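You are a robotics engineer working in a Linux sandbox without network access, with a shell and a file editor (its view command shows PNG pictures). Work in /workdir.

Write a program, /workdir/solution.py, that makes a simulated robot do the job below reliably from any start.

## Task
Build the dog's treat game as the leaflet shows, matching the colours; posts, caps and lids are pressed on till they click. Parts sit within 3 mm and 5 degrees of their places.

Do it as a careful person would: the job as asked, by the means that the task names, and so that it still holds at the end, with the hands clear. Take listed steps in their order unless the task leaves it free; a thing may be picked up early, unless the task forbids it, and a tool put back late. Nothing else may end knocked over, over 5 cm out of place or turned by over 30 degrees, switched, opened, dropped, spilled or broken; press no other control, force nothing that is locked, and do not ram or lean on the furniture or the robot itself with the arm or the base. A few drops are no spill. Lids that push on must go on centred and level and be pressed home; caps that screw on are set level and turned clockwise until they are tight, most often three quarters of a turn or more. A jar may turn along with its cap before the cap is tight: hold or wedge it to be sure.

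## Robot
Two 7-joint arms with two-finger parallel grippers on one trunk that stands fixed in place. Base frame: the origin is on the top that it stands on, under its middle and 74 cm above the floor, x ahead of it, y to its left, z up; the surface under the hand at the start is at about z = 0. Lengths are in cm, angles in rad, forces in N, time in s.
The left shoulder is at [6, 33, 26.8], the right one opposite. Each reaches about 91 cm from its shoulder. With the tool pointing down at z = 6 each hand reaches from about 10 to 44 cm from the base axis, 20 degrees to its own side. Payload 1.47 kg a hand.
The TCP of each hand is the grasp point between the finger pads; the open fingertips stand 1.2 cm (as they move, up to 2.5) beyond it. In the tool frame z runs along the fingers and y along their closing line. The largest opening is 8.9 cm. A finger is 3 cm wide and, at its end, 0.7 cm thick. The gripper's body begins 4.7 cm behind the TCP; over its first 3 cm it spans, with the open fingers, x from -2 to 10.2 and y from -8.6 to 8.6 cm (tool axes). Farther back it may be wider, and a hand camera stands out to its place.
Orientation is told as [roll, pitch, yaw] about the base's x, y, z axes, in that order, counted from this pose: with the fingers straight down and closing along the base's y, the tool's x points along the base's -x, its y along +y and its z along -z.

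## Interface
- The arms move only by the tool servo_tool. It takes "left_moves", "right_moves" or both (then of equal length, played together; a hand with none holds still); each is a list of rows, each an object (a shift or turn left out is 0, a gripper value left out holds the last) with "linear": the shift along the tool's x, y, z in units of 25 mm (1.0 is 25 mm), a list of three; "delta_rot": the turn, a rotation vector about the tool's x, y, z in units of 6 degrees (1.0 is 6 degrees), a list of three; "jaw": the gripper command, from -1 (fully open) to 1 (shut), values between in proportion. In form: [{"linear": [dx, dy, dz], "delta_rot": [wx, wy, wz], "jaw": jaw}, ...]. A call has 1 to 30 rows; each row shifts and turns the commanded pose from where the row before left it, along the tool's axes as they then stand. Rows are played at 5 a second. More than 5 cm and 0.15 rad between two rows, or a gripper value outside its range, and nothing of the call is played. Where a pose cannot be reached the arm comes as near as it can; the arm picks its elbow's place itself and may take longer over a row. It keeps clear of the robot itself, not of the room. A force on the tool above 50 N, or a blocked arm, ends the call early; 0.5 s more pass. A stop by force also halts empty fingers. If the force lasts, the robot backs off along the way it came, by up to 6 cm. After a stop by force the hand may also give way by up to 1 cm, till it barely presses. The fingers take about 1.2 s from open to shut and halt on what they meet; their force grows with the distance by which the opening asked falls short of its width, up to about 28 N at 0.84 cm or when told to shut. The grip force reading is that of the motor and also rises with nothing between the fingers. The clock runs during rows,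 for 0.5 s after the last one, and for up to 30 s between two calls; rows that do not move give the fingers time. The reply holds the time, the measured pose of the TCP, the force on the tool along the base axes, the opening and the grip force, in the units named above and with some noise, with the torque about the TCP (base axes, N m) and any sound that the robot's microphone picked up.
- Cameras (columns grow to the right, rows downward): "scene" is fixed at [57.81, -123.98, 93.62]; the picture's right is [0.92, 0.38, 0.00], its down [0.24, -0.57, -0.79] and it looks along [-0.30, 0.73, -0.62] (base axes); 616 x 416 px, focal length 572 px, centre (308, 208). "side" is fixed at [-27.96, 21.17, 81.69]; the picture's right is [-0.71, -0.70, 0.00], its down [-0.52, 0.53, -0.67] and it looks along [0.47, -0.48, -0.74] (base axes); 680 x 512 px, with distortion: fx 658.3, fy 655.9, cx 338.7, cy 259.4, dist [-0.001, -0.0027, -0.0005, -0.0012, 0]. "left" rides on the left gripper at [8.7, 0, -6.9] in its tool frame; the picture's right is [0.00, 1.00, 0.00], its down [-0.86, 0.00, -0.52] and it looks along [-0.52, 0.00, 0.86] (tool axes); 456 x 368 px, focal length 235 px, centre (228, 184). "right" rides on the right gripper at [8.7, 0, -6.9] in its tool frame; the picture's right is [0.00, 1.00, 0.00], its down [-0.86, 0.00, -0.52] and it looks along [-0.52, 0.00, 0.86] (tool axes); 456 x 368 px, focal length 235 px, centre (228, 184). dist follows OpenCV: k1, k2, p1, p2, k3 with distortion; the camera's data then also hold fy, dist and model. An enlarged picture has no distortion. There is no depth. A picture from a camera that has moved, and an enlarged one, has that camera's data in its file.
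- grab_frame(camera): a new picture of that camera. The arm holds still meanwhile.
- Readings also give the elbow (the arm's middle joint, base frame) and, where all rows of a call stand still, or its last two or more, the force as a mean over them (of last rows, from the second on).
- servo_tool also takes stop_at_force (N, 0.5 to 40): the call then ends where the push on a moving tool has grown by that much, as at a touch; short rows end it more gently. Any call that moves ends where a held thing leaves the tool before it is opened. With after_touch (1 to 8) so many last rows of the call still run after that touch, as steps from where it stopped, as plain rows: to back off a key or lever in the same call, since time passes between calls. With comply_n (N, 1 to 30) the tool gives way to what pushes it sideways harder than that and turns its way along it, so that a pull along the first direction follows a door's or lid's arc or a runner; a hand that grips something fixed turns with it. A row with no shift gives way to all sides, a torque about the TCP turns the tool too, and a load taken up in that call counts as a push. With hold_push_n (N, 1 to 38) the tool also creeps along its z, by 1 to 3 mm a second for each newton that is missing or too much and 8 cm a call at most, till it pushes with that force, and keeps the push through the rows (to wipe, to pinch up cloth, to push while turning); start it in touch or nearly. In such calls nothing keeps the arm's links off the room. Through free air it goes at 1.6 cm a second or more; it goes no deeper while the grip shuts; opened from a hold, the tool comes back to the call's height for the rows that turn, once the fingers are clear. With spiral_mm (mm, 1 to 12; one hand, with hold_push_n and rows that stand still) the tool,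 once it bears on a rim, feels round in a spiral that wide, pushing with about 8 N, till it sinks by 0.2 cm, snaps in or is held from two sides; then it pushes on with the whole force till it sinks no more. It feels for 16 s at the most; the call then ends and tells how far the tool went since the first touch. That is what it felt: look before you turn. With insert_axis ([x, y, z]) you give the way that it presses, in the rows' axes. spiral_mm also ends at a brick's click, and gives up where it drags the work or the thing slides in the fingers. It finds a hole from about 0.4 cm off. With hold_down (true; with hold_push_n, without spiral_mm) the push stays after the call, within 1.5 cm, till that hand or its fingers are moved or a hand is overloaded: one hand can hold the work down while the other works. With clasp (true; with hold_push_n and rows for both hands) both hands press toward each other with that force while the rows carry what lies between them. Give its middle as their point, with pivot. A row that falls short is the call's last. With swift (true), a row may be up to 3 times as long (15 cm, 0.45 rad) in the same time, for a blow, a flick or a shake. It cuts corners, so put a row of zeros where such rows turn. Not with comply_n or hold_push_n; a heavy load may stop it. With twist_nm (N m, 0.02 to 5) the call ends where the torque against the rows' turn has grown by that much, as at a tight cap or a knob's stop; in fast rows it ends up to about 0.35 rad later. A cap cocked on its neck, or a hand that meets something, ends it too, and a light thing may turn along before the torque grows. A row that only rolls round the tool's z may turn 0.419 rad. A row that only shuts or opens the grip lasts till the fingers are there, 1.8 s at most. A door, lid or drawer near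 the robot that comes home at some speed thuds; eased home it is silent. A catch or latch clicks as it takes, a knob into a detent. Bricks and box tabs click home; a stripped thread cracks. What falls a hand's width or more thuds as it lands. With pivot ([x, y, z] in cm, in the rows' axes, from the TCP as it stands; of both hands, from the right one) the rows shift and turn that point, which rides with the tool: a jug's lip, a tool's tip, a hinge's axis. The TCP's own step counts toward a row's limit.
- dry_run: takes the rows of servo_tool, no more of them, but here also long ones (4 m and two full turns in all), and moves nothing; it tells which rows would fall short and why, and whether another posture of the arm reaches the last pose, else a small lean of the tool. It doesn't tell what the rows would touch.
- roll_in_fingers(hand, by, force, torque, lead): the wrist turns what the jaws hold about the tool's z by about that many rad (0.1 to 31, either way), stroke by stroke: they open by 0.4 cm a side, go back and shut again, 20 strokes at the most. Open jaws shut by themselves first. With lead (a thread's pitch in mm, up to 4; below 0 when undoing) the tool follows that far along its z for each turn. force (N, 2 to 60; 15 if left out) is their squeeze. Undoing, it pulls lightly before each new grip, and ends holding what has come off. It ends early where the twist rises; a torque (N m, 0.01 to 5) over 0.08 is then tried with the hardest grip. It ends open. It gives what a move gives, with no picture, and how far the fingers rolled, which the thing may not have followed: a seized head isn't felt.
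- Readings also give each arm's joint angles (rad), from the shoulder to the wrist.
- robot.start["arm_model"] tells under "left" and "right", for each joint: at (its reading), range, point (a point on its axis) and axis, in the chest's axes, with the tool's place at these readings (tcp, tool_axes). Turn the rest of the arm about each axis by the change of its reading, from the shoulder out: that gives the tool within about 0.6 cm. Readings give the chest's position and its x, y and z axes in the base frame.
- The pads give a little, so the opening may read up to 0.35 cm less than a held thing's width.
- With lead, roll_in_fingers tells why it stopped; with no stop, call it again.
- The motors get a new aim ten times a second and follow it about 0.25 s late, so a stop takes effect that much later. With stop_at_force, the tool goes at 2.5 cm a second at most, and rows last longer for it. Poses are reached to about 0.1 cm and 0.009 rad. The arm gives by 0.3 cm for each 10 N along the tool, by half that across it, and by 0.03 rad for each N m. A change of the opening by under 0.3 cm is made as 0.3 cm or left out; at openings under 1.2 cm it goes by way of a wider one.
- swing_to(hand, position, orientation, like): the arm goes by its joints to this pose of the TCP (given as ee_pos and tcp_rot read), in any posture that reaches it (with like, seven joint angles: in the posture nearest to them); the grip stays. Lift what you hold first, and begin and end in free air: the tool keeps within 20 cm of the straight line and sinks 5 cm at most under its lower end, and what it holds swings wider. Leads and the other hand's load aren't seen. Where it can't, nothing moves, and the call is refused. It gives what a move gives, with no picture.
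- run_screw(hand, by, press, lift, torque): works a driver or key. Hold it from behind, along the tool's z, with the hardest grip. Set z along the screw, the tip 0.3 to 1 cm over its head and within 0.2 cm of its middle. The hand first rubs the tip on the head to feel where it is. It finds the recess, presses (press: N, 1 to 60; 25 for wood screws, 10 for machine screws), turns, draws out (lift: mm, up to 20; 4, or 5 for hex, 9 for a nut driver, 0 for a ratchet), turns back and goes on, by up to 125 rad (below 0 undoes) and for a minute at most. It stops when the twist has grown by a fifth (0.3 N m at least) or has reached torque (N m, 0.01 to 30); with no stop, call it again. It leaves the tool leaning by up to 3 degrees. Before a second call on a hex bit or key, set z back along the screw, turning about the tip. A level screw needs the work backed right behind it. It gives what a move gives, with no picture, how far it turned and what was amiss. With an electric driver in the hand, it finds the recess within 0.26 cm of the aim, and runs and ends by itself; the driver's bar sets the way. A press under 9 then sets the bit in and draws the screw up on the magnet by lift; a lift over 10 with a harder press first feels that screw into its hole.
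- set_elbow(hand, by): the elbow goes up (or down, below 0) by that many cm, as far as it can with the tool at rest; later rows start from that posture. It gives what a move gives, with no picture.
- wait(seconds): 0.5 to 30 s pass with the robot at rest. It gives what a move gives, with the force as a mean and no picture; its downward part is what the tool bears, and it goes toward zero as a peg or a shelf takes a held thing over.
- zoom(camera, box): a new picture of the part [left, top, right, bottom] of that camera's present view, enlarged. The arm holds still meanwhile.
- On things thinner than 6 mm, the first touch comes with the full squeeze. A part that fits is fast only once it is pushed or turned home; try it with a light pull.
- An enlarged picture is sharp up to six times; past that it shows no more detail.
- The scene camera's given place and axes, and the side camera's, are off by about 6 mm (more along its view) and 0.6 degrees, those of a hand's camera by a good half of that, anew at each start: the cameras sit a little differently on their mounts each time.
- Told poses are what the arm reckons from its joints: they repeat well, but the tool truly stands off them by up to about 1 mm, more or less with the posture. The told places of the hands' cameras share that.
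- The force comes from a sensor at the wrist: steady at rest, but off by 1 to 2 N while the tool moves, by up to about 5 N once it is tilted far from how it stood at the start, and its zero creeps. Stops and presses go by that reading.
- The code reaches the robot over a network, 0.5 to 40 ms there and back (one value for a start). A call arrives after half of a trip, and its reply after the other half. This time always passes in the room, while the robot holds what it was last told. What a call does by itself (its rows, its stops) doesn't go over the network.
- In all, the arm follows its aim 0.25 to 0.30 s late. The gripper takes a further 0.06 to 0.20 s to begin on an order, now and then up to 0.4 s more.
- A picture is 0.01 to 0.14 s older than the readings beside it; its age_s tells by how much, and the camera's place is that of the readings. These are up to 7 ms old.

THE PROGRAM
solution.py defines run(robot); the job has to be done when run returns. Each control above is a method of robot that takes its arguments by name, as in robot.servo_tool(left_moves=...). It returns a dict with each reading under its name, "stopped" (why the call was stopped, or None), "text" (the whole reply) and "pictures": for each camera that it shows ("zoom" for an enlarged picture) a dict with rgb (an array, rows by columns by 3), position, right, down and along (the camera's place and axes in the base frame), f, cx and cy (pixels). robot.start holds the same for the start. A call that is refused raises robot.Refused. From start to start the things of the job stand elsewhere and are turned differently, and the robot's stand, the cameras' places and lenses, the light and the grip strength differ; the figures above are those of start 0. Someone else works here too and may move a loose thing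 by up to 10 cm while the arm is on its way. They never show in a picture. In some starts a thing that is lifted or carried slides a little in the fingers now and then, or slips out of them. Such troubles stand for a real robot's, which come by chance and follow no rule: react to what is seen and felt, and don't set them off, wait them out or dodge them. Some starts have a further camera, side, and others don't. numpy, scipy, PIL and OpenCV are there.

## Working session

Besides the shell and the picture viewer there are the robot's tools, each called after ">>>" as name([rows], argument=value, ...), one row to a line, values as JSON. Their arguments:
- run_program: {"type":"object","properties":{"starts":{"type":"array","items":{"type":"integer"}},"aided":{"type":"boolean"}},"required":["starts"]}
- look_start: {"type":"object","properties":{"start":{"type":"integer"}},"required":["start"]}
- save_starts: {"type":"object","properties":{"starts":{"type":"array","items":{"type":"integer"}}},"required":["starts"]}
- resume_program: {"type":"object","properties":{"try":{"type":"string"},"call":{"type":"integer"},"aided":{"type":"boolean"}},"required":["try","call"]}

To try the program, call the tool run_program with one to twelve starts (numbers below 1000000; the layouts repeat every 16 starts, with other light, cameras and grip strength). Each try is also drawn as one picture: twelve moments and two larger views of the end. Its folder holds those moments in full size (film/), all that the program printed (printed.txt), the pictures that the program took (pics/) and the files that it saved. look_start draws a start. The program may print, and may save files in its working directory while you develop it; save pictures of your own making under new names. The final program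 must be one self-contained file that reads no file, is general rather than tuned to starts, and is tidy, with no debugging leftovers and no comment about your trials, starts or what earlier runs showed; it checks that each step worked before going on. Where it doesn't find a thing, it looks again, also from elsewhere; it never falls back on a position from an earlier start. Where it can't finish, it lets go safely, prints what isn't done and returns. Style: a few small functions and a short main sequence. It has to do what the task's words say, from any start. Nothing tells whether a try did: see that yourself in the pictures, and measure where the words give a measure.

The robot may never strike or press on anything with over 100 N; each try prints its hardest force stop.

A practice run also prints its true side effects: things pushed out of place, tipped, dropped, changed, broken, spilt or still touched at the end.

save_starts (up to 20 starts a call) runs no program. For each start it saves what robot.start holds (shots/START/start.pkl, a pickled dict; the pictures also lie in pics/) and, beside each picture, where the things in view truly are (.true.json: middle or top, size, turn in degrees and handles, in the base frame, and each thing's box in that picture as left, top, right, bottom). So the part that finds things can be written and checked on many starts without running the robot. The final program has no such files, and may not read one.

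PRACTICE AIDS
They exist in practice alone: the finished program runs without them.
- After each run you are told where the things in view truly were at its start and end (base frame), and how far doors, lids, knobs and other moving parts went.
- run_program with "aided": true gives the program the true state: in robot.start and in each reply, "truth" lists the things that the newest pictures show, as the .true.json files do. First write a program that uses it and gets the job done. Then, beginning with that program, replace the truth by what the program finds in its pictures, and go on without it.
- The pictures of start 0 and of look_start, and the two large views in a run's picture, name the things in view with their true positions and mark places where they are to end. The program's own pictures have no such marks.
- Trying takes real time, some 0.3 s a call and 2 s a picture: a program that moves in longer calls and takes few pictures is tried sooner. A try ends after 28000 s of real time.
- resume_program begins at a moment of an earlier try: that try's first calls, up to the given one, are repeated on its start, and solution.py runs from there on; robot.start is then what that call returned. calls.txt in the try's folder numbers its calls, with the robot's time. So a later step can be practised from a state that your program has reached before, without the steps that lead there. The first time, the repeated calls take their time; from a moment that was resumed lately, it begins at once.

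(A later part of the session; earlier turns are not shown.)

```bash
cd /workdir; md5sum solution.py dev/final_v8.py; wc -l src/*; cat src/g_steps.py
```

```text
8ca6a1d85e048b6debf6c10f22e05758  solution.py
8ca6a1d85e048b6debf6c10f22e05758  dev/final_v8.py
   85 src/a_geometry.py
  205 src/b_kit.py
  288 src/c_vision.py
  210 src/d_arm.py
  214 src/e_bench.py
  188 src/f_plan.py
  356 src/g_steps.py
 1546 total


# ---------------------------------------------------------------- the steps

def approach(bench, part, plan, gap):
    """Brings the hand before the part; where space is tight, it comes down slowly and stops at a touch."""
    arm, goal = plan.arm, before(plan.grasp)
    arm.grip(gap)
    if bench.crowding(arm, goal, gap, part) < 3:
        arm.travel(goal)
    else:
        arm.travel(arm.arc(arm.pose, goal, 32)[-2], within=np.inf)
        arm.go(goal, step=0.5, stop_at_force=6)


def aim(bench, part):
    """Brings an open hand over the part and returns a plan that rests on a close look at it."""
    plan = plan_move(bench, part, settled=False)
    for _ in range(4):
        arm = plan.arm
        if plan.move in ('push', 'drag'):
            return plan
        if plan.move == 'build' and not arm.calibrated:
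            bench.calibrate(arm)
        approach(bench, part, plan, width_of(part) + 2)
        view = arm.look()
        if not bench.find(part, [view], part.centre(), 13):
            arm.fail(plan.grasp, 'it is not where it was')
        bench.update_others(part, view)
        close = arm.zoom(view, moved(part.pose, part.corners))
        share = fit(part, [close], bench.others(part), at_rest(part), reach=0.4)
        orient(part, [close])
        part.settle()
        log_fit(bench, part, [close], share)  #D
        plan = plan_move(bench, part, settled=True)
        if share > 0.4 and plan.arm is arm and unlike(arm.pose, before(plan.grasp)) < 1:
            return plan
    plan.arm.fail(plan.grasp, 'it was not made out')


def pick(bench, part, plan):
    """Takes the part, if a last look still shows it between the fingers, and lifts it a little."""
    arm, width, expected = plan.arm, width_of(part), part.pose
    arm.grip(width + 2)
    arm.go(before(plan.grasp))
    arm.go(plan.grasp @ shift(z=-4), stop_at_force=6)
    share = fit(part, [arm.look()], bench.others(part), ON_TABLE)
    change, part.pose = norm(part.centre() - moved(expected, part.middle)), expected
    log('last look', share, change)  #D
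    if share < 0.3 or change > 0.6:
        arm.fail(plan.grasp, 'it is not where it was')
    arm.go(plan.grasp, step=0.5, stop_at_force=5)
    arm.grip(0)
    if abs(arm.gap - width) > 0.45:
        arm.fail(plan.grasp, f'the fingers closed to {arm.gap:.1f} cm')
    held, part.taken_from, part.taken_by = inv(arm.pose) @ part.pose, part.pose, arm.pose
    arm.load, arm.held = part, shift(y=-moved(held, (0, 0, inv(held)[2, 3]))[1]) @ held
    if arm.move(shift(z=3) @ arm.pose, step=1, stop_at_force=8):
        arm.load = None
        arm.fail(plan.grasp, 'it is stuck')


def carry(bench, part, goal):
    """Carries the part just high enough to clear the kit, and higher where the way was not seen to be free."""
    arm = bench.arm
    height = 17 + norm(moved(arm.held, part.corners), axis=1).max()
    if any(bench.crowding(arm, T, part.kind.width, part) > 1 for T in arm.arc(arm.pose, goal, height)[:-1]):
        height = 33
    log('carry', height)  #D
    arm.travel(goal, height)


def let_go(arm, room):
    arm.load = None
    arm.grip(arm.gap + room)
    arm.go(arm.pose @ shift(z=-4), shift(z=4) @ arm.pose @ shift(z=-4.5), step=2, within=np.inf)


def set_down(bench, part, release):
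    arm = bench.arm
    carry(bench, part, shift(z=9) @ release)
    arm.raise_elbow()
    arm.go(shift(z=3) @ release, step=2, stop_at_force=6)
    arm.move(shift(z=-0.3) @ release, step=0.25, stop_at_force=2.5)
    log('set down', (arm.pose - release)[:3, 3], arm.joints)  #D
    part.pose = release @ arm.held
    part.settle(0.7)
    let_go(arm, 1.6)


def mate_of(bench, part):
    """The post that a cap goes on, or the tube that a lid goes on."""
    name = {'cap': 'post', 'lid': 'tube'}.get(part.name)
    return next((other for other in bench.parts if other.name == name and other.place[0, 3] == part.place[0, 3]), None)


def sight(bench, part):
    """From above its place, measures how the part lies in the hand and where exactly it has to go."""
    arm, mate = bench.arm, mate_of(bench, part)
    view = arm.look()
    slid = [shift(z=-way) @ part.pose for way in np.arange(0, part.height - part.kind.grip, 0.8)]
    close = arm.zoom(view, np.vstack([moved(T, part.corners) for T in slid]))
    spread = ROLLS_IN_HAND if part.name == 'tube' else IN_HAND
    share = fit_best(part, slid, [close], bench.others(part), spread, axes=arm.pose)
    log_fit(bench, part, [close], share, inv(arm.pose) @ part.pose, arm.held)  #D
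    if share < 0.4 or not part.upright():
        raise Trouble('it was not made out in the hand')
    arm.held = inv(arm.pose) @ part.pose
    below = arm.zoom(view, moved(bench.seat(part), square(3, part.kind.depth)))
    if not bench.fit_board([view, below], spread=(1, 1, 0.1, 0.003, 0.003, 0.1)):
        raise Trouble('the board is not where it was')
    if part.name in ('post', 'cup'):
        fit(bench.board, [below], bench.others(bench.board), (0.2, 0.2, 0.01, 0.001, 0.001, 0.001), 0.2)
        log_fit(bench, bench.board, [below], 0.)  #D
    seat = bench.seat(part)
    if mate:
        share = fit(mate, [below], bench.others(mate), (0.3, 0.3, 0.03, 0.02, 0.003, 0.01), 0.4, seat)
        log_fit(bench, mate, [below], share, inv(bench.seat(mate)) @ mate.pose)  #D
        if share > 0.4:
            seat[:2, 3] = moved(mate.pose, (0, 0, mate.height))[:2]
    return seat


def leaning(part, seat, held, way, lean, aside, height):
    """The tool's pose with the part's edge on that side so far beside and above where it goes in."""
    edge, aside = shift(*way * abs(part.kind.edge)), way * aside * np.sign(part.kind.edge)
    return (seat @ edge @ shift(*aside) @ shift(z=part.kind.depth + height)
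            @ turn(*np.cross((0, 0, 1), way) * lean) @ inv(held @ edge))


def ways_to_lean(bench, part, seat, held):
    """The sides to which the part can lean as it goes in; first the one with the most room and the least strain."""
    arm, ways = bench.arm, lathe((1, 0), n=8)
    inward = 1 if arm.stretch(seat @ inv(held))[0] > 35 else -1

    def cost(way):
        T = leaning(part, seat, held, way, part.kind.lean, 0, 1)
        return (min(CLASH, arm.strain(T)) + bench.crowding(arm, T, arm.gap, part)
                + 0.3 * inward * norm(moved(seat, way) - arm.shoulder))

    return sorted({'cup': ways, 'lid': ways[::4]}.get(part.name, ways[1::2]), key=cost)


def insert(bench, part, seat, attempt):
    """Dips one edge of the leaning part in, draws it against the wall, rights it and lowers it."""
    arm, kind, held = bench.arm, part.kind, bench.arm.held
    if kind.symmetry:
        seat = max(alike(part, seat), key=lambda T: np.trace(T.T[:3, :3] @ (arm.pose @ held)[:3, :3]))
    else:
        held = held @ turn(z=heading_of((inv(arm.pose @ held) @ seat)[:, 0]))
    way, lean = ways_to_lean(bench, part, seat, held)[attempt % 2], kind.lean
    start, wall, dip = -0.25, 0.1 + 0.75 * lean, -0.45
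    if attempt and part.name != 'lid':      # a lid that starts further off swings its tube aside
        start, wall, dip = -0.4, 0.25, dip - 0.07 * part.height
    at = partial(leaning, part, seat, held, way)

    def height():
        return moved(inv(seat) @ arm.pose @ held, way * abs(kind.edge))[2] - kind.depth

    def where(what):  #D
        T = inv(seat @ shift(*way * abs(kind.edge)) @ shift(z=kind.depth)) @ arm.pose @ held @ shift(*way * abs(kind.edge))  #D
        log(what, way, T[:3, 3] * 10, np.degrees(turn_of(T)))  #D
    arm.go(at(0, 0, height()), at(0, 0, 4), at(lean, start, 2), step=2)
    arm.go(at(lean, start, 0.5), step=0.5, stop_at_force=10)
    where('over')  #D
    if kind.edge:
        arm.move(at(lean, start, dip), step=0.1, stop_at_force=3)
        where('dipped')  #D
        dip = height()
        arm.move(at(lean, wall, dip), at(0, wall, dip), step=0.1, bend=0.02, stop_at_force=10)
        where('righted')  #D
    arm.move(at(0, 0, min(height(), 0.5) - 0.1), at(0, 0, -kind.depth - 0.4), step=0.2,
             stop_at_force=15 if kind.press_gap else 4)
    where('lowered')  #D
    return height() < -0.7 * kind.depth


def put_in(bench, part, release):
    """Brings the held part to its place in the game."""
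    arm, clicks = bench.arm, bench.arm.clicks
    back = release[:3, 2] / release[2, 2] if part.kind.press_gap else np.array([0, 0, 1])
    above = shift(*back * part.kind.hover) @ shift(z=part.kind.depth) @ release
    carry(bench, part, above)
    for attempt in range(4):
        if insert(bench, part, sight(bench, part), attempt):
            part.rest_on(bench.board)
            let_go(arm, 1.2)
            part.clicked = arm.clicks > clicks
            return
        arm.go(shift(z=above[2, 3] - arm.pose[2, 3]) @ arm.pose, above, step=2, within=2)
        arm.call('wait', seconds=4)     # a tube that was touched swings for a while
    arm.fail(release, 'it did not go in')


def press_home(bench, part):
    """Presses on the part with the fingertips, harder each time, till it clicks."""
    arm, gap, clicks = bench.arm, part.kind.press_gap, bench.arm.clicks
    top = np.r_[moved(part.pose, (0, 0, part.height))[:2], part.kind.seat + part.height]
    row = heading_of(bench.board.pose[:, 0])
    quarter = np.pi / 2 * round(wrap(heading_of(arm.pose[:, 0]) - row) / (np.pi / 2))
    home = hand_pose(top + (0, 0, tip_depth(gap)), row + quarter)
    arm.grip(gap)
    arm.travel(shift(z=2) @ home, arm.pose[2, 3])
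    for force in (5, 22, 32, 40):
        arm.move(shift(z=-1.8) @ home, step=0.2, stop_at_force=force)
        log('pressed', force, arm.pose[2, 3] - home[2, 3], arm.clicks - clicks)  #D
        if arm.clicks > clicks or abs(arm.pose[2, 3] - home[2, 3]) > 0.65:     # it is on the rim, or gone
            break
    arm.go(shift(z=6) @ home, step=2, within=np.inf)
    part.presses += 1
    part.clicked = arm.clicks > clicks


def seen_in_place(bench, part, views):
    part.pose = seat = min(alike(part, bench.seat(part)), key=lambda T: norm(T - part.pose))
    share = fit(part, views, bench.others(part), SEATED, reach=0.4)
    log_fit(bench, part, views, share)  #D
    good, part.pose = share > 0.5 and bench.in_place(part, 0.5, np.radians(5)), seat
    return good


def slide(bench, part, plan):
    """Pushes or drags the part into the open with the shut fingertips, and sees where it has got to."""
    arm = plan.arm
    approach(bench, part, plan, 0)
    arm.go(plan.grasp, step=0.5, stop_at_force=5)
    if plan.move == 'drag':
        rows = [{}] * 9 + rows_along([arm.pose, plan.release], step=0.7, bend=0.1)
        arm.play(rows, hold_push_n=6, insert_axis=(-arm.pose[2, :3]).tolist(), stop_at_force=15)
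    else:
        arm.move(plan.release, step=0.5, stop_at_force=8)
    log('slid', (arm.pose - plan.release)[:3, 3])  #D
    part.pose = shift(*(arm.pose - plan.grasp)[:2, 3]) @ part.pose
    withdraw(bench)
    locate(bench, part)


def move_on(bench, part):
    """Takes the part to its place, or one step nearer to that."""
    plan = aim(bench, part)
    if plan.move != 'build':
        plan.arm.mishaps.append(plan.grasp)     # so that a move that did not help is not made again
    if plan.move in ('push', 'drag'):
        return slide(bench, part, plan)
    pick(bench, part, plan)
    (put_in if plan.move == 'build' else set_down)(bench, part, plan.release)
    part.in_the_open = part.upright()


def make_room(bench, part):
    """If the part cannot go straight to its place, first builds in its neighbours of the same step that can."""
    def ready(part):
        return not part.base and best_lift(bench, part, 'build', CLASH, settled=False)

    for other in bench.others(part):
        if other.name == part.name:
            now, then = (norm((T[:3, 3] - part.centre())[:2]) for T in (other.pose, bench.seat(other)))
            if now < 16 < then and not ready(part) and ready(other):
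                persist(bench, build_in, other)


def build_in(bench, part):
    """Puts the part in its place, presses it home and checks it there."""
    log('=====', part)  #D
    if not part.base:
        make_room(bench, part)
    for _ in range(6):
        if not part.base:
            move_on(bench, part)
    if not part.base:
        raise Trouble('it did not stand up')
    if part.kind.press_gap and not part.clicked:
        press_home(bench, part)
    arm = bench.arm
    view = arm.look()
    bench.fit_board([view])
    if not seen_in_place(bench, part, [arm.zoom(view, moved(bench.seat(part), part.corners))]):
        raise Trouble('it does not sit in its place')
    if part.kind.press_gap and not part.clicked:
        if part.presses < 3:
            raise Trouble('it did not click')
        print(f'{part}: it is pressed right down, but no click was heard')
    arm.rise(26)
    arm.raise_elbow()
    part.done = True


def withdraw(bench):
    """After trouble: lifts the hand clear, and puts back what it still holds."""
    arm = bench.arm
    arm.call('wait', seconds=1.5)
    if not arm.load and 0.5 < arm.gap < 7:
        arm.grip(arm.gap + 1.5)
    if arm.pose[2, 3] < 28:
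        arm.move(arm.pose @ shift(z=0 if arm.load else -4), step=2)
        arm.rise(31)
    arm.untangle()
    arm.raise_elbow()
    if arm.load:
        part = arm.load
        releases = [(part.taken_from @ inv(arm.held), -10), (part.taken_by, CLASH),
                    *onto_table(part, arm.pose, free_places(bench, part, arm))]
        set_down(bench, part, min(releases, key=lambda release: release[1] + arm.strain(release[0]))[0])


def persist(bench, step, part=None, tries=12):
    """Does the step, starting afresh after any trouble; tells whether it got done."""
    for arm in bench.arms:
        arm.mishaps, arm.beyond = [], []
    for attempt in range(tries + 1):
        try:
            if attempt:
                withdraw(bench)
            if attempt < tries:
                if part and (attempt or part.pose is None or not part.upright()):
                    locate(bench, part)
                step(bench, part) if part else step(bench)
                return True
        except (Trouble, bench.robot.Refused) as trouble:
            print(f'{part or "the kit"}: {trouble}')
            log_trouble(bench, part, trouble)  #D
    return False


def check(bench):
    """Takes a last look from two sides, and marks as lost what has left its place."""
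    bench.arm.grip(0)
    bench.look_at_board()
    views = bench.close_ups(moved(bench.board.pose, box((-14.5, 14.5), (-8.5, 8.5), (0, 14))))
    bench.fit_board(views)
    lost = [part for part in bench.parts if part.name not in ('post', 'tube') and not seen_in_place(bench, part, views)]
    log('out of place', *lost)  #D
    for part in lost:
        part.base, part.local, part.done = None, None, False


def clear_hands(bench):
    arm = bench.use(bench.arm)
    if arm.load:    # it could not be put back, so it is lowered on the spot
        arm.move(shift(z=-arm.load.lowest()) @ arm.pose, step=0.5, stop_at_force=3)
        let_go(arm, 1.6)
    arm.park(bench.board.centre())


def run(robot):
    bench = Bench(robot)
    if persist(bench, survey, tries=3):
        for _ in range(3):
            if not all(part.done or persist(bench, build_in, part) for part in bench.parts):
                break
            persist(bench, check, tries=2)
            if all(part.done for part in bench.parts):
                break
        persist(bench, clear_hands, tries=2)
    missing = [str(part) for part in bench.parts if not part.done]
    print('Not done: ' + ', '.join(missing) if missing else 'The game is built.')
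```

```bash
cd /workdir; cat src/d_arm.py
```

```text
# ---------------------------------------------------------------- the arms

class Trouble(Exception):
    """A step did not work; it may be tried again after a new look."""


def rows_along(poses, step, bend):
    """Rows of servo_tool that lead through the poses, in whole mm and half degrees as the arm takes them."""
    rows, now = [], poses[0]
    for a, b in zip(poses, poses[1:]):
        change = inv(a) @ b
        n = int(max(norm(change[:3, 3]) / step, norm(turn_of(change)) / bend)) + 1
        for share in np.arange(1, n + 1) / n:
            rest = inv(now) @ a @ pose(change[:3, 3] * share, turn_of(change) * share)
            way, degrees = (rest[:3, 3] * 10).round() / 10, (np.degrees(turn_of(rest)) * 2).round() / 2
            rows.append({'linear': (way / 2.5).tolist(), 'delta_rot': (degrees / 6).tolist()})
            now = now @ pose(way, np.radians(degrees))
    return rows


class Arm:
    REACH = 63.5    # from the shoulder to the wrist
    INWARD = 1.3    # how far it can swing toward the middle and stay well clear of the trunk

    def __init__(self, robot, side):
        self.robot, self.side = robot, side
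        self.sign = 1 if side == 'left' else -1
        self.shoulder = np.array([6., 33. * self.sign, 0.])
        self.mount_error, self.calibrated, self.parked, self.clicks = np.eye(4), False, False, 0
        self.load = self.held = None    # what it holds, and the pose of that in the tool's frame
        self.mishaps = []               # poses at which something went wrong
        self.beyond = []                # poses that turned out to be out of reach
        self.table_hues = [TABLE_HUE] * 2   # as expected, and then as each picture of its camera has shown it
        self.read(robot.start)

    def read(self, reply):
        def reading(name):
            return np.array(reply[f'{self.side}_{name}'])
        self.pose = pose(reading('ee_pos'), Rotation.from_euler('xyz', reading('tcp_rot')).as_rotvec()) @ turn(y=np.pi)
        self.gap, self.joints = float(reading('finger_gap')), reading('joint angles')
        self.clicks += 'snap' in reply['text']
        log_reply(self, reply)  #D

    def call(self, control, **arguments):
        """Uses one of the robot's controls; returns why it was cut short, if it was."""
        try:
            reply = getattr(self.robot, control)(**arguments)
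        except self.robot.Refused as refusal:
            raise Trouble(str(refusal)) from refusal
        self.read(reply)
        if self.load and (self.gap < 1 or 'left the tool' in str(reply['stopped'])):
            self.load.pose, self.load = pose(self.pose[:3, 3] * (1, 1, 0)), None
            raise Trouble('it slipped out of the fingers')
        if self.load:
            self.load.pose = self.pose @ self.held
        return reply['stopped']

    def play(self, rows, **options):
        self.parked = False
        for i in range(0, len(rows), 30):
            stopped = self.call('servo_tool', **{self.side + '_moves': rows[i:i + 30]}, **options)
            if stopped:
                return stopped

    def move(self, *poses, step=3.5, bend=0.13, **options):
        return self.play(rows_along([self.pose, *poses], step, bend), **options)

    def go(self, *poses, within=0.8, **options):
        """Moves through free air, and makes sure of arriving."""
        stopped = self.move(*poses, **options)
        if stopped or norm((self.pose - poses[-1])[:3, 3]) > within:
            self.fail(poses[-1], stopped or f'the {self.side} hand fell short of its aim')

    def fail(self, T, reason):
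        self.mishaps.append(T)
        raise Trouble(reason)

    def grip(self, gap):
        self.play([{'jaw': float(np.clip(1 - 2 * gap / 8.9, -1, 1))}])

    def look(self):
        self.call('wait', seconds=0.6)
        picture = self.robot.grab_frame(camera=self.side)['pictures'][self.side]
        self.table_hues.append(commonest_hue(picture['rgb']))
        return View(picture, self)

    def zoom(self, view, points, margin=0.8):
        """An enlarged picture of these points; view is the camera's present one."""
        uv = np.clip(view.project(points), 0, view.size)
        span = np.ptp(uv, axis=0) + 2 * margin * view.scale(points.mean(0))
        size = view.size * np.clip((span / view.size).max(), 0.2, 1)
        corner = np.clip((uv.min(0) + uv.max(0) - size) / 2, 0, view.size - size)
        reply = self.robot.zoom(camera=self.side, box=[int(v) for v in (*corner, *(corner + size))])
        return View(reply['pictures']['zoom'], self)

    def polar(self, T):
        """Radius, azimuth and height about the shoulder; the wrist's twist; the fingers' lean."""
        x, y, z = T[:3, 3] - self.shoulder
        azimuth = np.arctan2(y, x)
        R = turn(z=-azimuth) @ T @ turn(x=np.pi)
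        axis = np.cross((0, 0, 1), R[:3, 2])
        lean = axis * np.arccos(np.clip(R[2, 2], -1, 1)) / max(norm(axis), 1e-9)
        return np.r_[np.hypot(x, y), azimuth, z, turn_of(turn(*-lean) @ R)[2], lean[:2]]

    def from_polar(self, radius, azimuth, z, twist=0., lean_x=0., lean_y=0.):
        return (pose(self.shoulder, (0, 0, azimuth)) @ pose((radius, 0, z), (lean_x, lean_y, 0))
                @ turn(z=twist) @ turn(x=np.pi))

    def clear_of_trunk(self, azimuth, margin=0.):
        return self.sign * np.clip(self.sign * azimuth, margin - self.INWARD, 2)

    def wrist(self, T):
        """The pose of the wrist's middle joint for this pose of the tool; it turns about its y."""
        W = T @ shift(z=-24.7)
        return W @ turn(z=heading_of((self.shoulder - W[:3, 3])[:2] @ W[:2, :3])) @ shift(x=7.6)

    def stretch(self, T):
        """How far out and how far up from the shoulder the wrist then is."""
        x, y, z = moved(turn(z=-heading_of(T[:3, 3] - self.shoulder)), self.wrist(T)[:3, 3] - self.shoulder)
        return np.sign(x) * np.hypot(x, y), z - 26.8

    def headroom(self, T):
        """How far the hand can rise from this pose."""
        out, up = self.stretch(T)
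        return np.sqrt(max(self.REACH ** 2 - out ** 2, 0)) - up

    def strain(self, T):
        """A cost for poses that twist or straighten the wrist, stretch the arm, or fold it till the elbow swings."""
        (out, up), (twist, _, lean_in) = self.stretch(T), self.polar(T)[3:]
        swing = np.interp(np.hypot(out, up), (10.3, 12, 15), (0.6, 0.35, 0))
        x, y, _ = moved(T, [(0, 0, -8), (9, 0, -9)]).T     # the hand's body and its camera
        from_columns = min(np.hypot(x - self.shoulder[0], abs(y) - abs(self.shoulder[1])) - (13.8, 10))
        if (out < 7 or np.hypot(out, up) < 10.3 or abs(twist) + swing > 2.75 or self.headroom(T) < 15
                or from_columns < 0 or any(unlike(T, old) < 0.4 for old in self.beyond)):
            return np.inf
        mishaps = sum(max(0, 2 - unlike(T, old)) for old in self.mishaps)
        return (0.2 * twist ** 2 + 4 * max(0, -lean_in) * (out < 38) + max(0, out - 48) / 10 + 10 * swing
                + 3 * max(0, 1.5 - from_columns) + 4 * mishaps)

    def arc(self, start, goal, height):
        """Poses that lead up to height, or as near as the arm can, round the shoulder and down to goal."""
        a, b = self.polar(start), self.polar(goal)
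        if start is self.pose:
            wound = self.sign * self.joints[6]
            a[3] = wound + wrap(a[3] - wound)
        lowest, a[2], b[2] = min(a[2], b[2]), max(a[2], height), max(b[2], height)
        poses = [self.from_polar(*v) for v in np.linspace(a, b, 9)]
        return [shift(z=min(0, max(self.headroom(T), lowest - T[2, 3]))) @ T for T in poses] + [goal]

    def rise(self, height):
        """Lifts the hand to that height, or as near as it reaches; slantwise if the other arm is in the way."""
        def missing(height):
            return min(height - self.pose[2, 3], self.headroom(self.pose))

        if missing(height) > 0.5:
            self.move(shift(z=missing(height)) @ self.pose)
        if missing(min(height, 26)) > 2:
            ways = [moved(turn(z=self.polar(self.pose)[1] - self.sign * aside), (-slant, 0, 1)) * missing(height)
                    for slant, aside in product((0.5, 1, 1.6), (0, 0.8, 1.6, -0.8))]
            way = next((way for way in ways if self.reaches([shift(*way) @ self.pose])), ways[0])
            self.go(shift(*way) @ self.pose, within=2, stop_at_force=6)

    def sweep(self, T):
        """How far the arm has to swing round its shoulder to get the hand there."""
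        now, then = (heading_of(self.wrist(end)[:3, 3] - self.shoulder) for end in (self.pose, T))
        return abs(wrap(then - now))

    def travel(self, goal, height=32., within=0.8):
        """Goes up, round the shoulder and down. The elbow sags on a long way round, so it is raised in between."""
        self.raise_elbow(if_over=0.4)
        self.rise(height)
        self.untangle()
        *legs, last = np.split(self.arc(self.pose, goal, height), (4, 7, 9) if self.sweep(goal) > 0.7 else ())
        for leg in legs:
            self.go(*leg, within=np.inf)
            self.raise_elbow(if_over=0.4)
        self.go(*last, within=within)

    def reaches(self, poses, any_posture=False):
        """Whether the hand gets through these poses; with any_posture it is enough that it can take the last one."""
        try:
            text = self.robot.dry_run(**{self.side + '_moves': rows_along([self.pose, *poses], 100, 3)})['text']
        except self.robot.Refused:
            return False
        if 'every row is in reach' not in text: log('   dry', len(poses), text[:700])  #D
        return 'every row is in reach' in text or any_posture and 'another posture' in text

    def raise_elbow(self, if_over=0.):
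        """Lifts the elbow as high as it goes, if the upper arm has rolled by over that angle."""
        if abs(self.joints[2]) >= if_over:
            self.call('set_elbow', hand=self.side, by=30)

    def untangle(self):
        """Swings back to the plain posture if the upper arm or the wrist has turned over; tells whether it did."""
        if max(abs(self.joints[[2, 4]])) > 1.7:
            self.rise(31)
            for azimuth in (self.clear_of_trunk(self.polar(self.pose)[1]), 0.):
                with suppress(Trouble):
                    self.call('swing_to', hand=self.side, position=self.from_polar(38, azimuth, 42)[:3, 3].tolist(),
                              orientation=[0, 0, wrap(azimuth + np.pi)], like=[azimuth, -0.3, 0, 1.6, 0, 1.9, 0])
                    log('untangled', self.joints)  #D
                    return True
        return False

    def park(self, away_from):
        spots = [self.from_polar(28, azimuth * self.sign, 45) for azimuth in (0.25, 0.7, 1.2)]
        self.travel(next((T for T in spots if norm((T[:3, 3] - away_from)[:2]) > 36), spots[-1]), height=42)
        self.parked = True
```

```bash
cd /workdir; ls runs | tail -14; cat dev/sub.py; cat dev/brief.sh; cat dev/lg.sh; sed -n 1,80p dev/measure.py; cat dev/build.py
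```

```text
080_start157
080_start184
080_start19
080_start50
081_start192
081_start193
081_start194
081_start195
081_start199
081_start204
081_start205
081_start206
081_start207
081_start211
def sub(f,*pairs):
    f='/workdir/src/'+f
    s=open(f).read()
    for a,b in pairs:
        assert s.count(a)==1,(f,a,s.count(a))
        s=s.replace(a,b)
    open(f,'w').write(s)
def between(f,a,b,new):
    f='/workdir/src/'+f
    s=open(f).read(); i=s.index(a); j=s.index(b,i) if b else len(s)
    open(f,'w').write(s[:i]+new+s[j:])

def rep(f,a,b): sub(f+'.py',(a,b))
#!/bin/bash
# brief.sh run [starts]: the story of each try in a few lines
r=$1; shift
for d in $( [ $# -gt 0 ] && for s in "$@"; do echo runs/${r}_start$s; done || ls -d runs/${r}_start* ); do
echo "## $d  $(grep ===== $d/log.txt | uniq | wc -l) parts  $(tail -1 $d/calls.txt)"
grep -E "DROP|TROUBLE|truth|False \[|out of place|   ! " $d/log.txt | grep -v "heard: snap" | grep -v "t=[0-9.]*  \['heard: thud" | sed -E 's/stopped in row [0-9]+ //; s/; the commanded.*//; s/ +/ /g' | cut -c1-150 | uniq
grep -A3 Traceback $d/printed.txt >/dev/null && tail -4 $d/printed.txt
done
#!/bin/bash
cut -c1-${2:-190} runs/$1/log.txt | grep -v '^   search\|^find\|^orient\|^error\|^over\|^dipped\|^righted\|^lowered\|board 0\.\|^mount\|^carry\|^   dry 11' | sed -E 's/; another posture.*//; s/ hand would fall short: row [0-9, ]*\(row [0-9]+//; s/ +/ /g'
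import numpy as np
# true end positions as told after the run: board x y yaw | 3 cups | 2 tubes (yaw) | red, yellow, blue post+cap (yaw) | 2 lids
D={
4001:"30.4 -23.6 -72|29.1 -34.1 23.3 -15.6 26.3 -24.8|35.7 -26.8 -72 32.8 -17.7 108|31.3 -13.2 -72 31.3 -13.2 -72 34.2 -22.3 -73 34.2 -22.3 -73 37.2 -31.5 -72 37.2 -31.5 108|35.7 -26.8 32.8 -17.7",
4002:"27.7 -22.6 -83|22.1 -13.6 23.3 -23.1 24.5 -32.7|32.3 -26.9 97 31.1 -17.3 97|30.5 -12.6 -83 30.5 -12.6 -83 31.7 -22.2 -83 31.7 -22.2 7 32.8 -31.7 -83 32.8 -31.7 -172|32.3 -26.9 31.0 -17.4",
4003:"45.3 -0.8 -178|35.7 3.2 54.9 3.9 45.3 3.5|50.4 -4.7 -178 40.6 -5.0 2|55.1 -4.5 -178 55.1 -4.5 -88 45.5 -4.8 -178 45.5 -4.8 -178 35.9 -5.1 -179 35.9 -5.1 -178|50.4 -4.7 40.6 -5.0",
4005:"30.8 -23.4 -89|26.5 -13.7 26.5 -33.0 26.6 -23.4|34.9 -28.2 91 34.8 -18.7 91|34.7 -13.7 -89 34.8 -13.7 -89 34.8 -23.3 -89 34.8 -23.3 -89 35.0 -32.9 91 35.0 -32.9 91|35.0 -28.2 34.8 -18.7",
4006:"31.4 -28.8 -94|27.1 -28.6 27.7 -18.9 26.4 -38.1|35.1 -33.9 -94 35.7 -24.4 86|36.0 -19.5 -94 36.0 -19.5 -93 35.4 -29.1 -94 35.4 -29.1 -94 34.8 -38.6 87 34.8 -38.6 87|35.7 -24.4 35.1 -33.9",
4007:"24.7 -23.3 -104|18.3 -31.5 20.5 -22.2 22.7 -12.9|27.4 -28.9 76 29.7 -19.7 76|30.8 -14.9 -104 30.8 -14.9 -104 28.6 -24.3 -104 28.6 -24.3 -14 26.3 -33.6 -104 26.3 -33.6 -104|27.4 -28.9 29.7 -19.7",
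4008:"34.1 -28.8 -83|28.7 -19.6 30.9 -38.8 29.7 -29.2|38.6 -32.9 -83 37.5 -23.7 97|36.9 -18.7 97 36.9 -18.7 -83 38.0 -28.3 -84 38.0 -28.3 7 39.2 -37.8 97 39.2 -37.8 97|37.5 -23.7 38.6 -32.9",
4009:"30.5 -23.8 -65|30.5 -34.4 22.4 -16.7 26.5 -25.7|36.1 -26.4 -65 32.1 -17.7 115|30.1 -13.4 -65 30.1 -13.4 -65 34.1 -22.1 115 34.1 -22.1 114 38.1 -30.8 115 38.1 -30.8 114|32.1 -17.7 36.1 -26.4",
4011:"34.3 -27.6 -108|27.2 -35.4 33.2 -17.0 30.2 -26.2|36.7 -33.4 73 39.5 -24.4 73|41.0 -19.7 -108 41.0 -19.7 -107 38.1 -28.8 -109 38.1 -28.8 -108 35.2 -38.0 -107 35.2 -38.0 -17|39.5 -24.4 36.7 -33.4",
4013:"25.8 -21.9 -92|21.2 -31.3 21.8 -12.1 21.6 -21.6|29.7 -27.0 88 29.9 -17.4 88|30.1 -12.4 -92 30.1 -12.4 -92 29.8 -22.0 88 29.8 -22.0 -92 29.5 -31.6 -92 29.5 -31.6 -92|29.9 -17.4 29.7 -27.0",
4014:"24.1 -26.6 -92|20.0 -16.8 19.7 -26.3 19.5 -35.9|27.9 -31.5 88 28.2 -22.0 88|28.3 -17.1 -92 28.3 -17.1 -92 28.1 -26.7 -92 28.1 -26.7 -2 27.8 -36.3 88 27.8 -36.3 88|28.2 -22.0 27.9 -31.5",
4015:"29.6 -25.8 -78|23.4 -17.3 27.3 -36.2 25.4 -26.7|34.5 -29.5 -78 32.6 -20.4 102|31.5 -15.6 -78 31.5 -15.6 -78 33.5 -25.0 102 33.5 -25.0 -78 35.5 -34.3 102 35.5 -34.3 102|34.5 -29.5 32.6 -20.4"}
for s,t in D.items():
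    b,c,tu,p,l=[np.array(x.split(),float) for x in t.split('|')]; a=np.radians(b[2]); R=np.array([[np.cos(a),np.sin(a)],[-np.sin(a),np.cos(a)]])
    loc=lambda q:(q[:,:2]-b[:2])@R.T
    c,tu,p,l=c.reshape(-1,2),tu.reshape(-1,3),p.reshape(-1,3),l.reshape(-1,2)
    def e(q,xs,y): q=loc(q); q=q[np.argsort(q[:,0])]; return 10*np.hypot(q[:,0]-xs,q[:,1]-y).max()
    pe=10*np.hypot(*(loc(p)-np.c_[np.repeat([-9.6,0,9.6],2),[4]*6]).T).max()
    ang=max(abs((np.r_[tu[:,2],p[::2,2]]-b[2]+90)%180-90).max(),abs((p[1::2,2]-b[2]+45)%90-45).max())
    print(s,f'mm: cups {e(c,[-9.6,0,9.6],-4.32):.1f} tubes {e(tu,[-4.8,4.8],4):.1f} lids {e(l,[-4.8,4.8],4):.1f} posts+caps {pe:.1f}  deg {ang:.0f}')
import sys,glob
s=''.join(open(f).read() for f in sorted(glob.glob('/workdir/src/*.py')))
if 'final' in sys.argv: s=''.join(l for l in s.splitlines(True) if not l.rstrip().endswith('#D'))
else: s+=open('/workdir/dev/debug.py').read()
for f in sys.argv[1:]:
    if f.endswith('.py'): s+='\n\n'+open(f).read()
open('/workdir/solution.py','w').write(s); compile(s,'solution.py','exec'); print(len(s.splitlines()),'lines')
```

```bash
cd /workdir; cat src/a_geometry.py src/b_kit.py
```

```text
"""Builds the dog's treat game: posts, tubes, caps, lids and cups, in the leaflet's order.

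Lengths are in cm, angles in rad. A pose is a 4 x 4 matrix.
"""
from contextlib import suppress
from dataclasses import dataclass
from functools import lru_cache, partial
from itertools import product

import cv2
import numpy as np
from numpy.linalg import inv, norm
from scipy.optimize import least_squares
from scipy.spatial import ConvexHull
from scipy.spatial.transform import Rotation


# ---------------------------------------------------------------- geometry

def pose(position=(0, 0, 0), turn=(0, 0, 0)):
    """The pose with this position and this rotation vector."""
    T = np.eye(4)
    T[:3, :3], T[:3, 3] = Rotation.from_rotvec(turn).as_matrix(), position
    return T


def shift(x=0., y=0., z=0.):
    return pose((x, y, z))


def turn(x=0., y=0., z=0.):
    return pose(turn=(x, y, z))


def turn_of(T):
    return Rotation.from_matrix(T[:3, :3]).as_rotvec()


def heading_of(direction):
    return np.arctan2(direction[1], direction[0])


def moved(T, points):
    return np.asarray(points) @ T[:3, :3].T + T[:3, 3]


def unlike(A, B):
    """How much two poses differ: 1 for 15 cm, or for 20 degrees."""
    return norm((A - B)[:3, 3]) / 15 + norm((A - B)[:3, :3]) / 0.5


def wrap(angle):
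    return (angle + np.pi) % (2 * np.pi) - np.pi


def box(xs, ys, zs):
    return np.array(list(product(xs, ys, zs)), float)


def lathe(*rings, n=36):
    """Points on circles about z, each given as (radius, height)."""
    a = np.arange(n) * 2 * np.pi / n
    return np.vstack([np.c_[r * np.cos(a), r * np.sin(a), np.full(n, z)] for r, z in rings])


def faces_of(points):
    """The planes that bound the points' convex hull."""
    return np.unique(ConvexHull(points).equations.round(3), axis=0)


def outside(faces, points):
    """How far each point lies outside each plane."""
    return points @ faces[:, :3].T + faces[:, 3]


def hides(faces, eye, points):
    """Whether that convex solid is in the way from the eye to each point."""
    a, b = outside(faces, eye), outside(faces, points)
    crossing = a / (a - b + 1e-12)
    return np.where(a >= b, crossing, 0).max(1) < np.minimum(np.where(a < b, crossing, 1).min(1), 1)


def hand_pose(position, heading, tilt=0.):
    """Fingers down, the camera's side toward heading; tilt leans the fingers that way."""
    return pose(position, (0, 0, heading)) @ turn(x=np.pi) @ turn(y=tilt)


# ---------------------------------------------------------------- the kit and the hand
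# A part's frame has its origin in the middle of its foot, z up and x along its slot or pins.
# The board's x runs along the row of sockets.

SOCKETS = {'red': -9.6, 'yellow': 0., 'blue': 9.6}
SOCKET_ROW, WELL_ROW, BOARD_TOP = 4., -4.32, 2.7


@dataclass
class Kind:
    symmetry: int           # turns about z that leave it the same; 0 for a round one
    width: float = 0.       # between the fingers
    grip: float = 0.        # height down to which the fingertips take it
    seat: float = 0.        # height of its foot in the finished game
    depth: float = 0.       # how far it sinks from the first touch to there
    edge: float = 0.        # from its axis to the edge that goes in first; below 0 if it goes over its mate
    hover: float = 0.       # from this far above, the camera sees it and its place apart
    press_gap: float = 0.   # opening of the fingertips that press it home; 0 if it does not click
    lean: float = 0.11      # as its first edge goes in
    most_tilt: float = 0.8  # of the hand that puts it in
    on_side: float = 90.    # its tilt, in degrees, when it has fallen over


KINDS = {
    'board': Kind(1),
    'post': Kind(2, 3.0, 9.0, 0.9, 1.8, 2.12, 12., 1.3),
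    'tube': Kind(2, 4.4, 6.6, 4.1, 2.65, 0., 7.5, lean=0.),
    'cap': Kind(4, 3.8, 0.25, 11.7, 1.2, -2.2, 6.5, 1.3, most_tilt=0.65),
    'lid': Kind(0, 5.0, 0.25, 13.05, 1.05, -2.25, 8.5, 2.2, lean=0.2, most_tilt=0.35),
    'cup': Kind(0, 1.86, 3.3, 1.9, 0.8, 2.5, 11., most_tilt=0.95, on_side=115.),
}


@dataclass
class Piece:
    """A convex solid, or a hole in one, whose outline is looked for in the pictures."""
    corners: np.ndarray
    colour: str
    hole: bool = False
    shows: tuple = (True, False)    # whether it shows on a standing thing (True), on a lying one (False)


def square(half, *heights):
    return box((-half, half), (-half, half), heights)


def board_pieces(colour):
    pieces = [Piece(box((-14.5, 14.5), (-8.5, 8.5), (0.3, BOARD_TOP)), colour)]
    for name, x in SOCKETS.items():
        pieces += [Piece(square(half, BOARD_TOP) + (x, SOCKET_ROW, 0), name, hole)
                   for half, hole in ((2.2, False), (1.56, True))]
        pieces.append(Piece(lathe((2.63, BOARD_TOP)) + (x, WELL_ROW, 0), 'pale', hole=True))
    return pieces


def tube_pieces(colour):
    bosses = [moved(shift(z=6.5) @ turn(y=side * np.pi / 2), lathe((0.8, 2.15), (0.8, 3.1))) for side in (1, -1)]
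    return [Piece(lathe((2.2, 0), (2.2, 0.8)), colour), Piece(lathe((2.2, 0), (2.2, 10)), colour, shows=(False,)),
            Piece(lathe((1.93, 10)), colour, hole=True, shows=(True,)),
            *[Piece(corners, colour, shows=(True,)) for corners in (lathe((2.2, 10)), *bosses)]]


TUBE_MOUTH = faces_of(lathe((2, 9.6), (2, 9.7), n=12))  # no outline shows through it

SHAPES = {
    'board': board_pieces,
    'post': lambda colour: [Piece(square(1.486, 0.01, 11.99), colour)],
    'tube': tube_pieces,
    'cap': lambda colour: [Piece(square(1.885, 0.01, 1.99), colour)],
    'lid': lambda colour: [Piece(lathe((2.5, 0), (2.5, 1.5)), colour)],
    'cup': lambda colour: [Piece(lathe((2.5, 0), (2.5, 1.2), (1.7, 3.1)), colour),
                           Piece(lathe((0.93, 3), (0.93, 4.6)), colour)],
}


def marks(name):
    """What the outline does not tell: a face's normal, points on a hollow in it and points beside them."""
    if name == 'post':
        cuts = [((0, 0, 1), box((-1.2, -0.9, 0.9, 1.2), [0], [12]))]
        cuts += [((x, 0, 0), box([1.5 * x], [0], (10.4, 10.8, 11.2, 11.6))) for x in (1, -1)]
        return [(normal, cut, cut + (0, 1, 0), cut - (0, 1, 0)) for normal, cut in cuts]
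    if name == 'cap':
        ring = np.vstack([moved(turn(z=i * np.pi / 2), box([1], (-0.6, 0, 0.6), [0])) for i in range(4)])
        return [((0, 0, -1), 1.3 * ring, 1.72 * ring)]
    return [((0, 0, -1), lathe((1.95, 0)), lathe((2.36, 0)))] if name == 'lid' else []


class Thing:
    def __init__(self, name, colour, place=None):
        self.name, self.colour, self.kind = name, colour, KINDS[name]
        self.pieces = SHAPES[name](colour)
        self.corners = np.vstack([piece.corners for piece in self.pieces])
        self.middle, self.height = (self.corners.min(0) + self.corners.max(0)) / 2, self.corners[:, 2].max()
        pins = box((-4.5, 4.5), (0,), (6.5,)) if name == 'tube' else self.corners[:0]
        self.faces = faces_of(np.vstack([self.corners, pins]))
        self.place = None if place is None else shift(*place, self.kind.seat)   # on the board
        self.local = self.base = None   # once it is built in, its base is the board and it moves with that
        self.taken_from = self.taken_by = None  # its pose, and the hand's, when it was last picked up
        self.in_the_open = False        # whether a hand has stood it where there is room all round
        self.presses, self.clicked, self.done = 0, False, False

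    def __str__(self):
        return self.name if self.name in ('board', 'tube') else f'{self.colour} {self.name}'

    @property
    def pose(self):
        return self.base.pose @ self.local if self.base else self.local

    @pose.setter
    def pose(self, T):
        self.local = inv(self.base.pose) @ T if self.base else T

    def rest_on(self, base):
        self.base, self.pose = base, self.pose

    def centre(self):
        return moved(self.pose, self.middle)

    def points(self):
        """Points all over it, where it now is."""
        return moved(self.pose, np.vstack([self.corners * (1, 1, share) for share in np.linspace(0, 1, 6)]))

    def upright(self):
        return self.pose[2, 2] > 0.9

    def lowest(self):
        return moved(self.pose, self.corners)[:, 2].min()

    def in_well(self):
        return 1.5 < self.lowest() < BOARD_TOP - 0.1

    def rests(self):
        """Poses in which it can lie on the table, with its middle over the origin."""
        tilts = (0, self.kind.on_side, 180)[:3 if self.name == 'cup' else 2]
        poses = [turn(x=np.radians(tilt)) @ shift(*-self.middle) for tilt in tilts]
        return [shift(z=-moved(T, self.corners)[:, 2].min()) @ T for T in poses]

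    def lean(self):
        """The turn, in its own frame, that would lay it flat."""
        up = self.pose[2, :3]
        side = np.pi / 2 * round(heading_of(up) / (np.pi / 2)) if self.name in ('post', 'cap') else heading_of(up)
        ups = [moved(turn(z=side) @ turn(y=tilt), (0, 0, 1)) for tilt in np.radians((0, self.kind.on_side, 180))]
        return np.cross(max(ups, key=up.dot), up)

    def settle(self, tolerance=0.12):
        """Lays it flat on the table or the board, if it is within that angle of lying so."""
        if norm(self.lean()) < tolerance:
            self.pose = self.pose @ shift(*self.middle) @ turn(*self.lean()) @ shift(*-self.middle)
        level = 0 if self.lowest() < 2 else BOARD_TOP
        if self.lowest() < level + 0.9:
            self.pose = shift(z=level - self.lowest()) @ self.pose

    def hull(self):
        return self.faces @ inv(self.pose)


def parts_in_order():
    sockets = [(colour, (x, SOCKET_ROW)) for colour, x in SOCKETS.items()]
    between = [(x / 2, SOCKET_ROW) for x in SOCKETS.values() if x]
    return ([Thing('post', *socket) for socket in sockets] + [Thing('tube', 'pale', place) for place in between]
            + [Thing('cap', *socket) for socket in sockets] + [Thing('lid', 'orange', place) for place in between]
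            + [Thing('cup', 'green', (x, WELL_ROW)) for x in SOCKETS.values()])


def alike(part, T):
    """The poses in which the part would look the same as at T."""
    n = part.kind.symmetry or 48
    return [T @ turn(z=2 * np.pi * i / n) for i in range(n)]


def tip_depth(gap):
    """How far the fingertips stand beyond the TCP."""
    return np.interp(gap, (1.8, 3.8, 5, 6.5, 8.9), (2.5, 2.4, 2.26, 1.97, 1.2))


def finger_boxes(gap):
    """The fingers as ranges of x, y and z in the tool's frame."""
    y, tip = gap / 2, tip_depth(gap)
    one = [((-1.5, 1.5), (y, y + 0.8), (tip - 1.7, tip)), ((-1.5, 1.5), (y, y + 1.9), (tip - 4.2, tip - 1.7)),
           ((-2, 2), (y, y + 4.2), (-8, tip - 4.7))]
    return one + [(xs, (-ys[1], -ys[0]), zs) for xs, ys, zs in one]


WRIST_POINTS = box((-4, 0, 4), np.linspace(-9.5, 9.5, 7), (-4, 0, 4))

# The robot's fixed body: the foot, plate and leaning pole of its trunk, and the columns of its arms.
BODY = [faces_of(points) for points in (
    lathe((5, 0), (5, 4.5), (3.5, 9), n=12), box((-14, 7.2), (-2.7, 2.7), (9, 10.4)),
    moved(shift(-0.8, 0, 10) @ turn(y=-0.22), lathe((1.6, 0), (1.6, 80), n=8)),
    *[lathe((6.4, 0), (4, 30), n=12) + (6, y, 0) for y in (33, -33)])]


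def room_to_body(points):
    return min(outside(faces, points).max(1).min() for faces in BODY)


@lru_cache
def hand_points(gap):
    """Points that fill the fingers, the hand's body, its camera and the knuckles."""
    y = np.interp(gap, (0, 3, 8.9), (5.2, 6.6, 8.7))
    body = [((-6.2, 4), (-6, 6), (-22, -7.7)), ((2, 10.2), (-2.2, 2.2), (-13, -4.7)), ((-1, 1), (-y, y), (-7, -4))]
    return np.vstack([box(*(np.linspace(a, b, min(5, int((b - a) / 0.9) + 2)) for a, b in ranges))
                      for ranges in finger_boxes(gap) + body])
```

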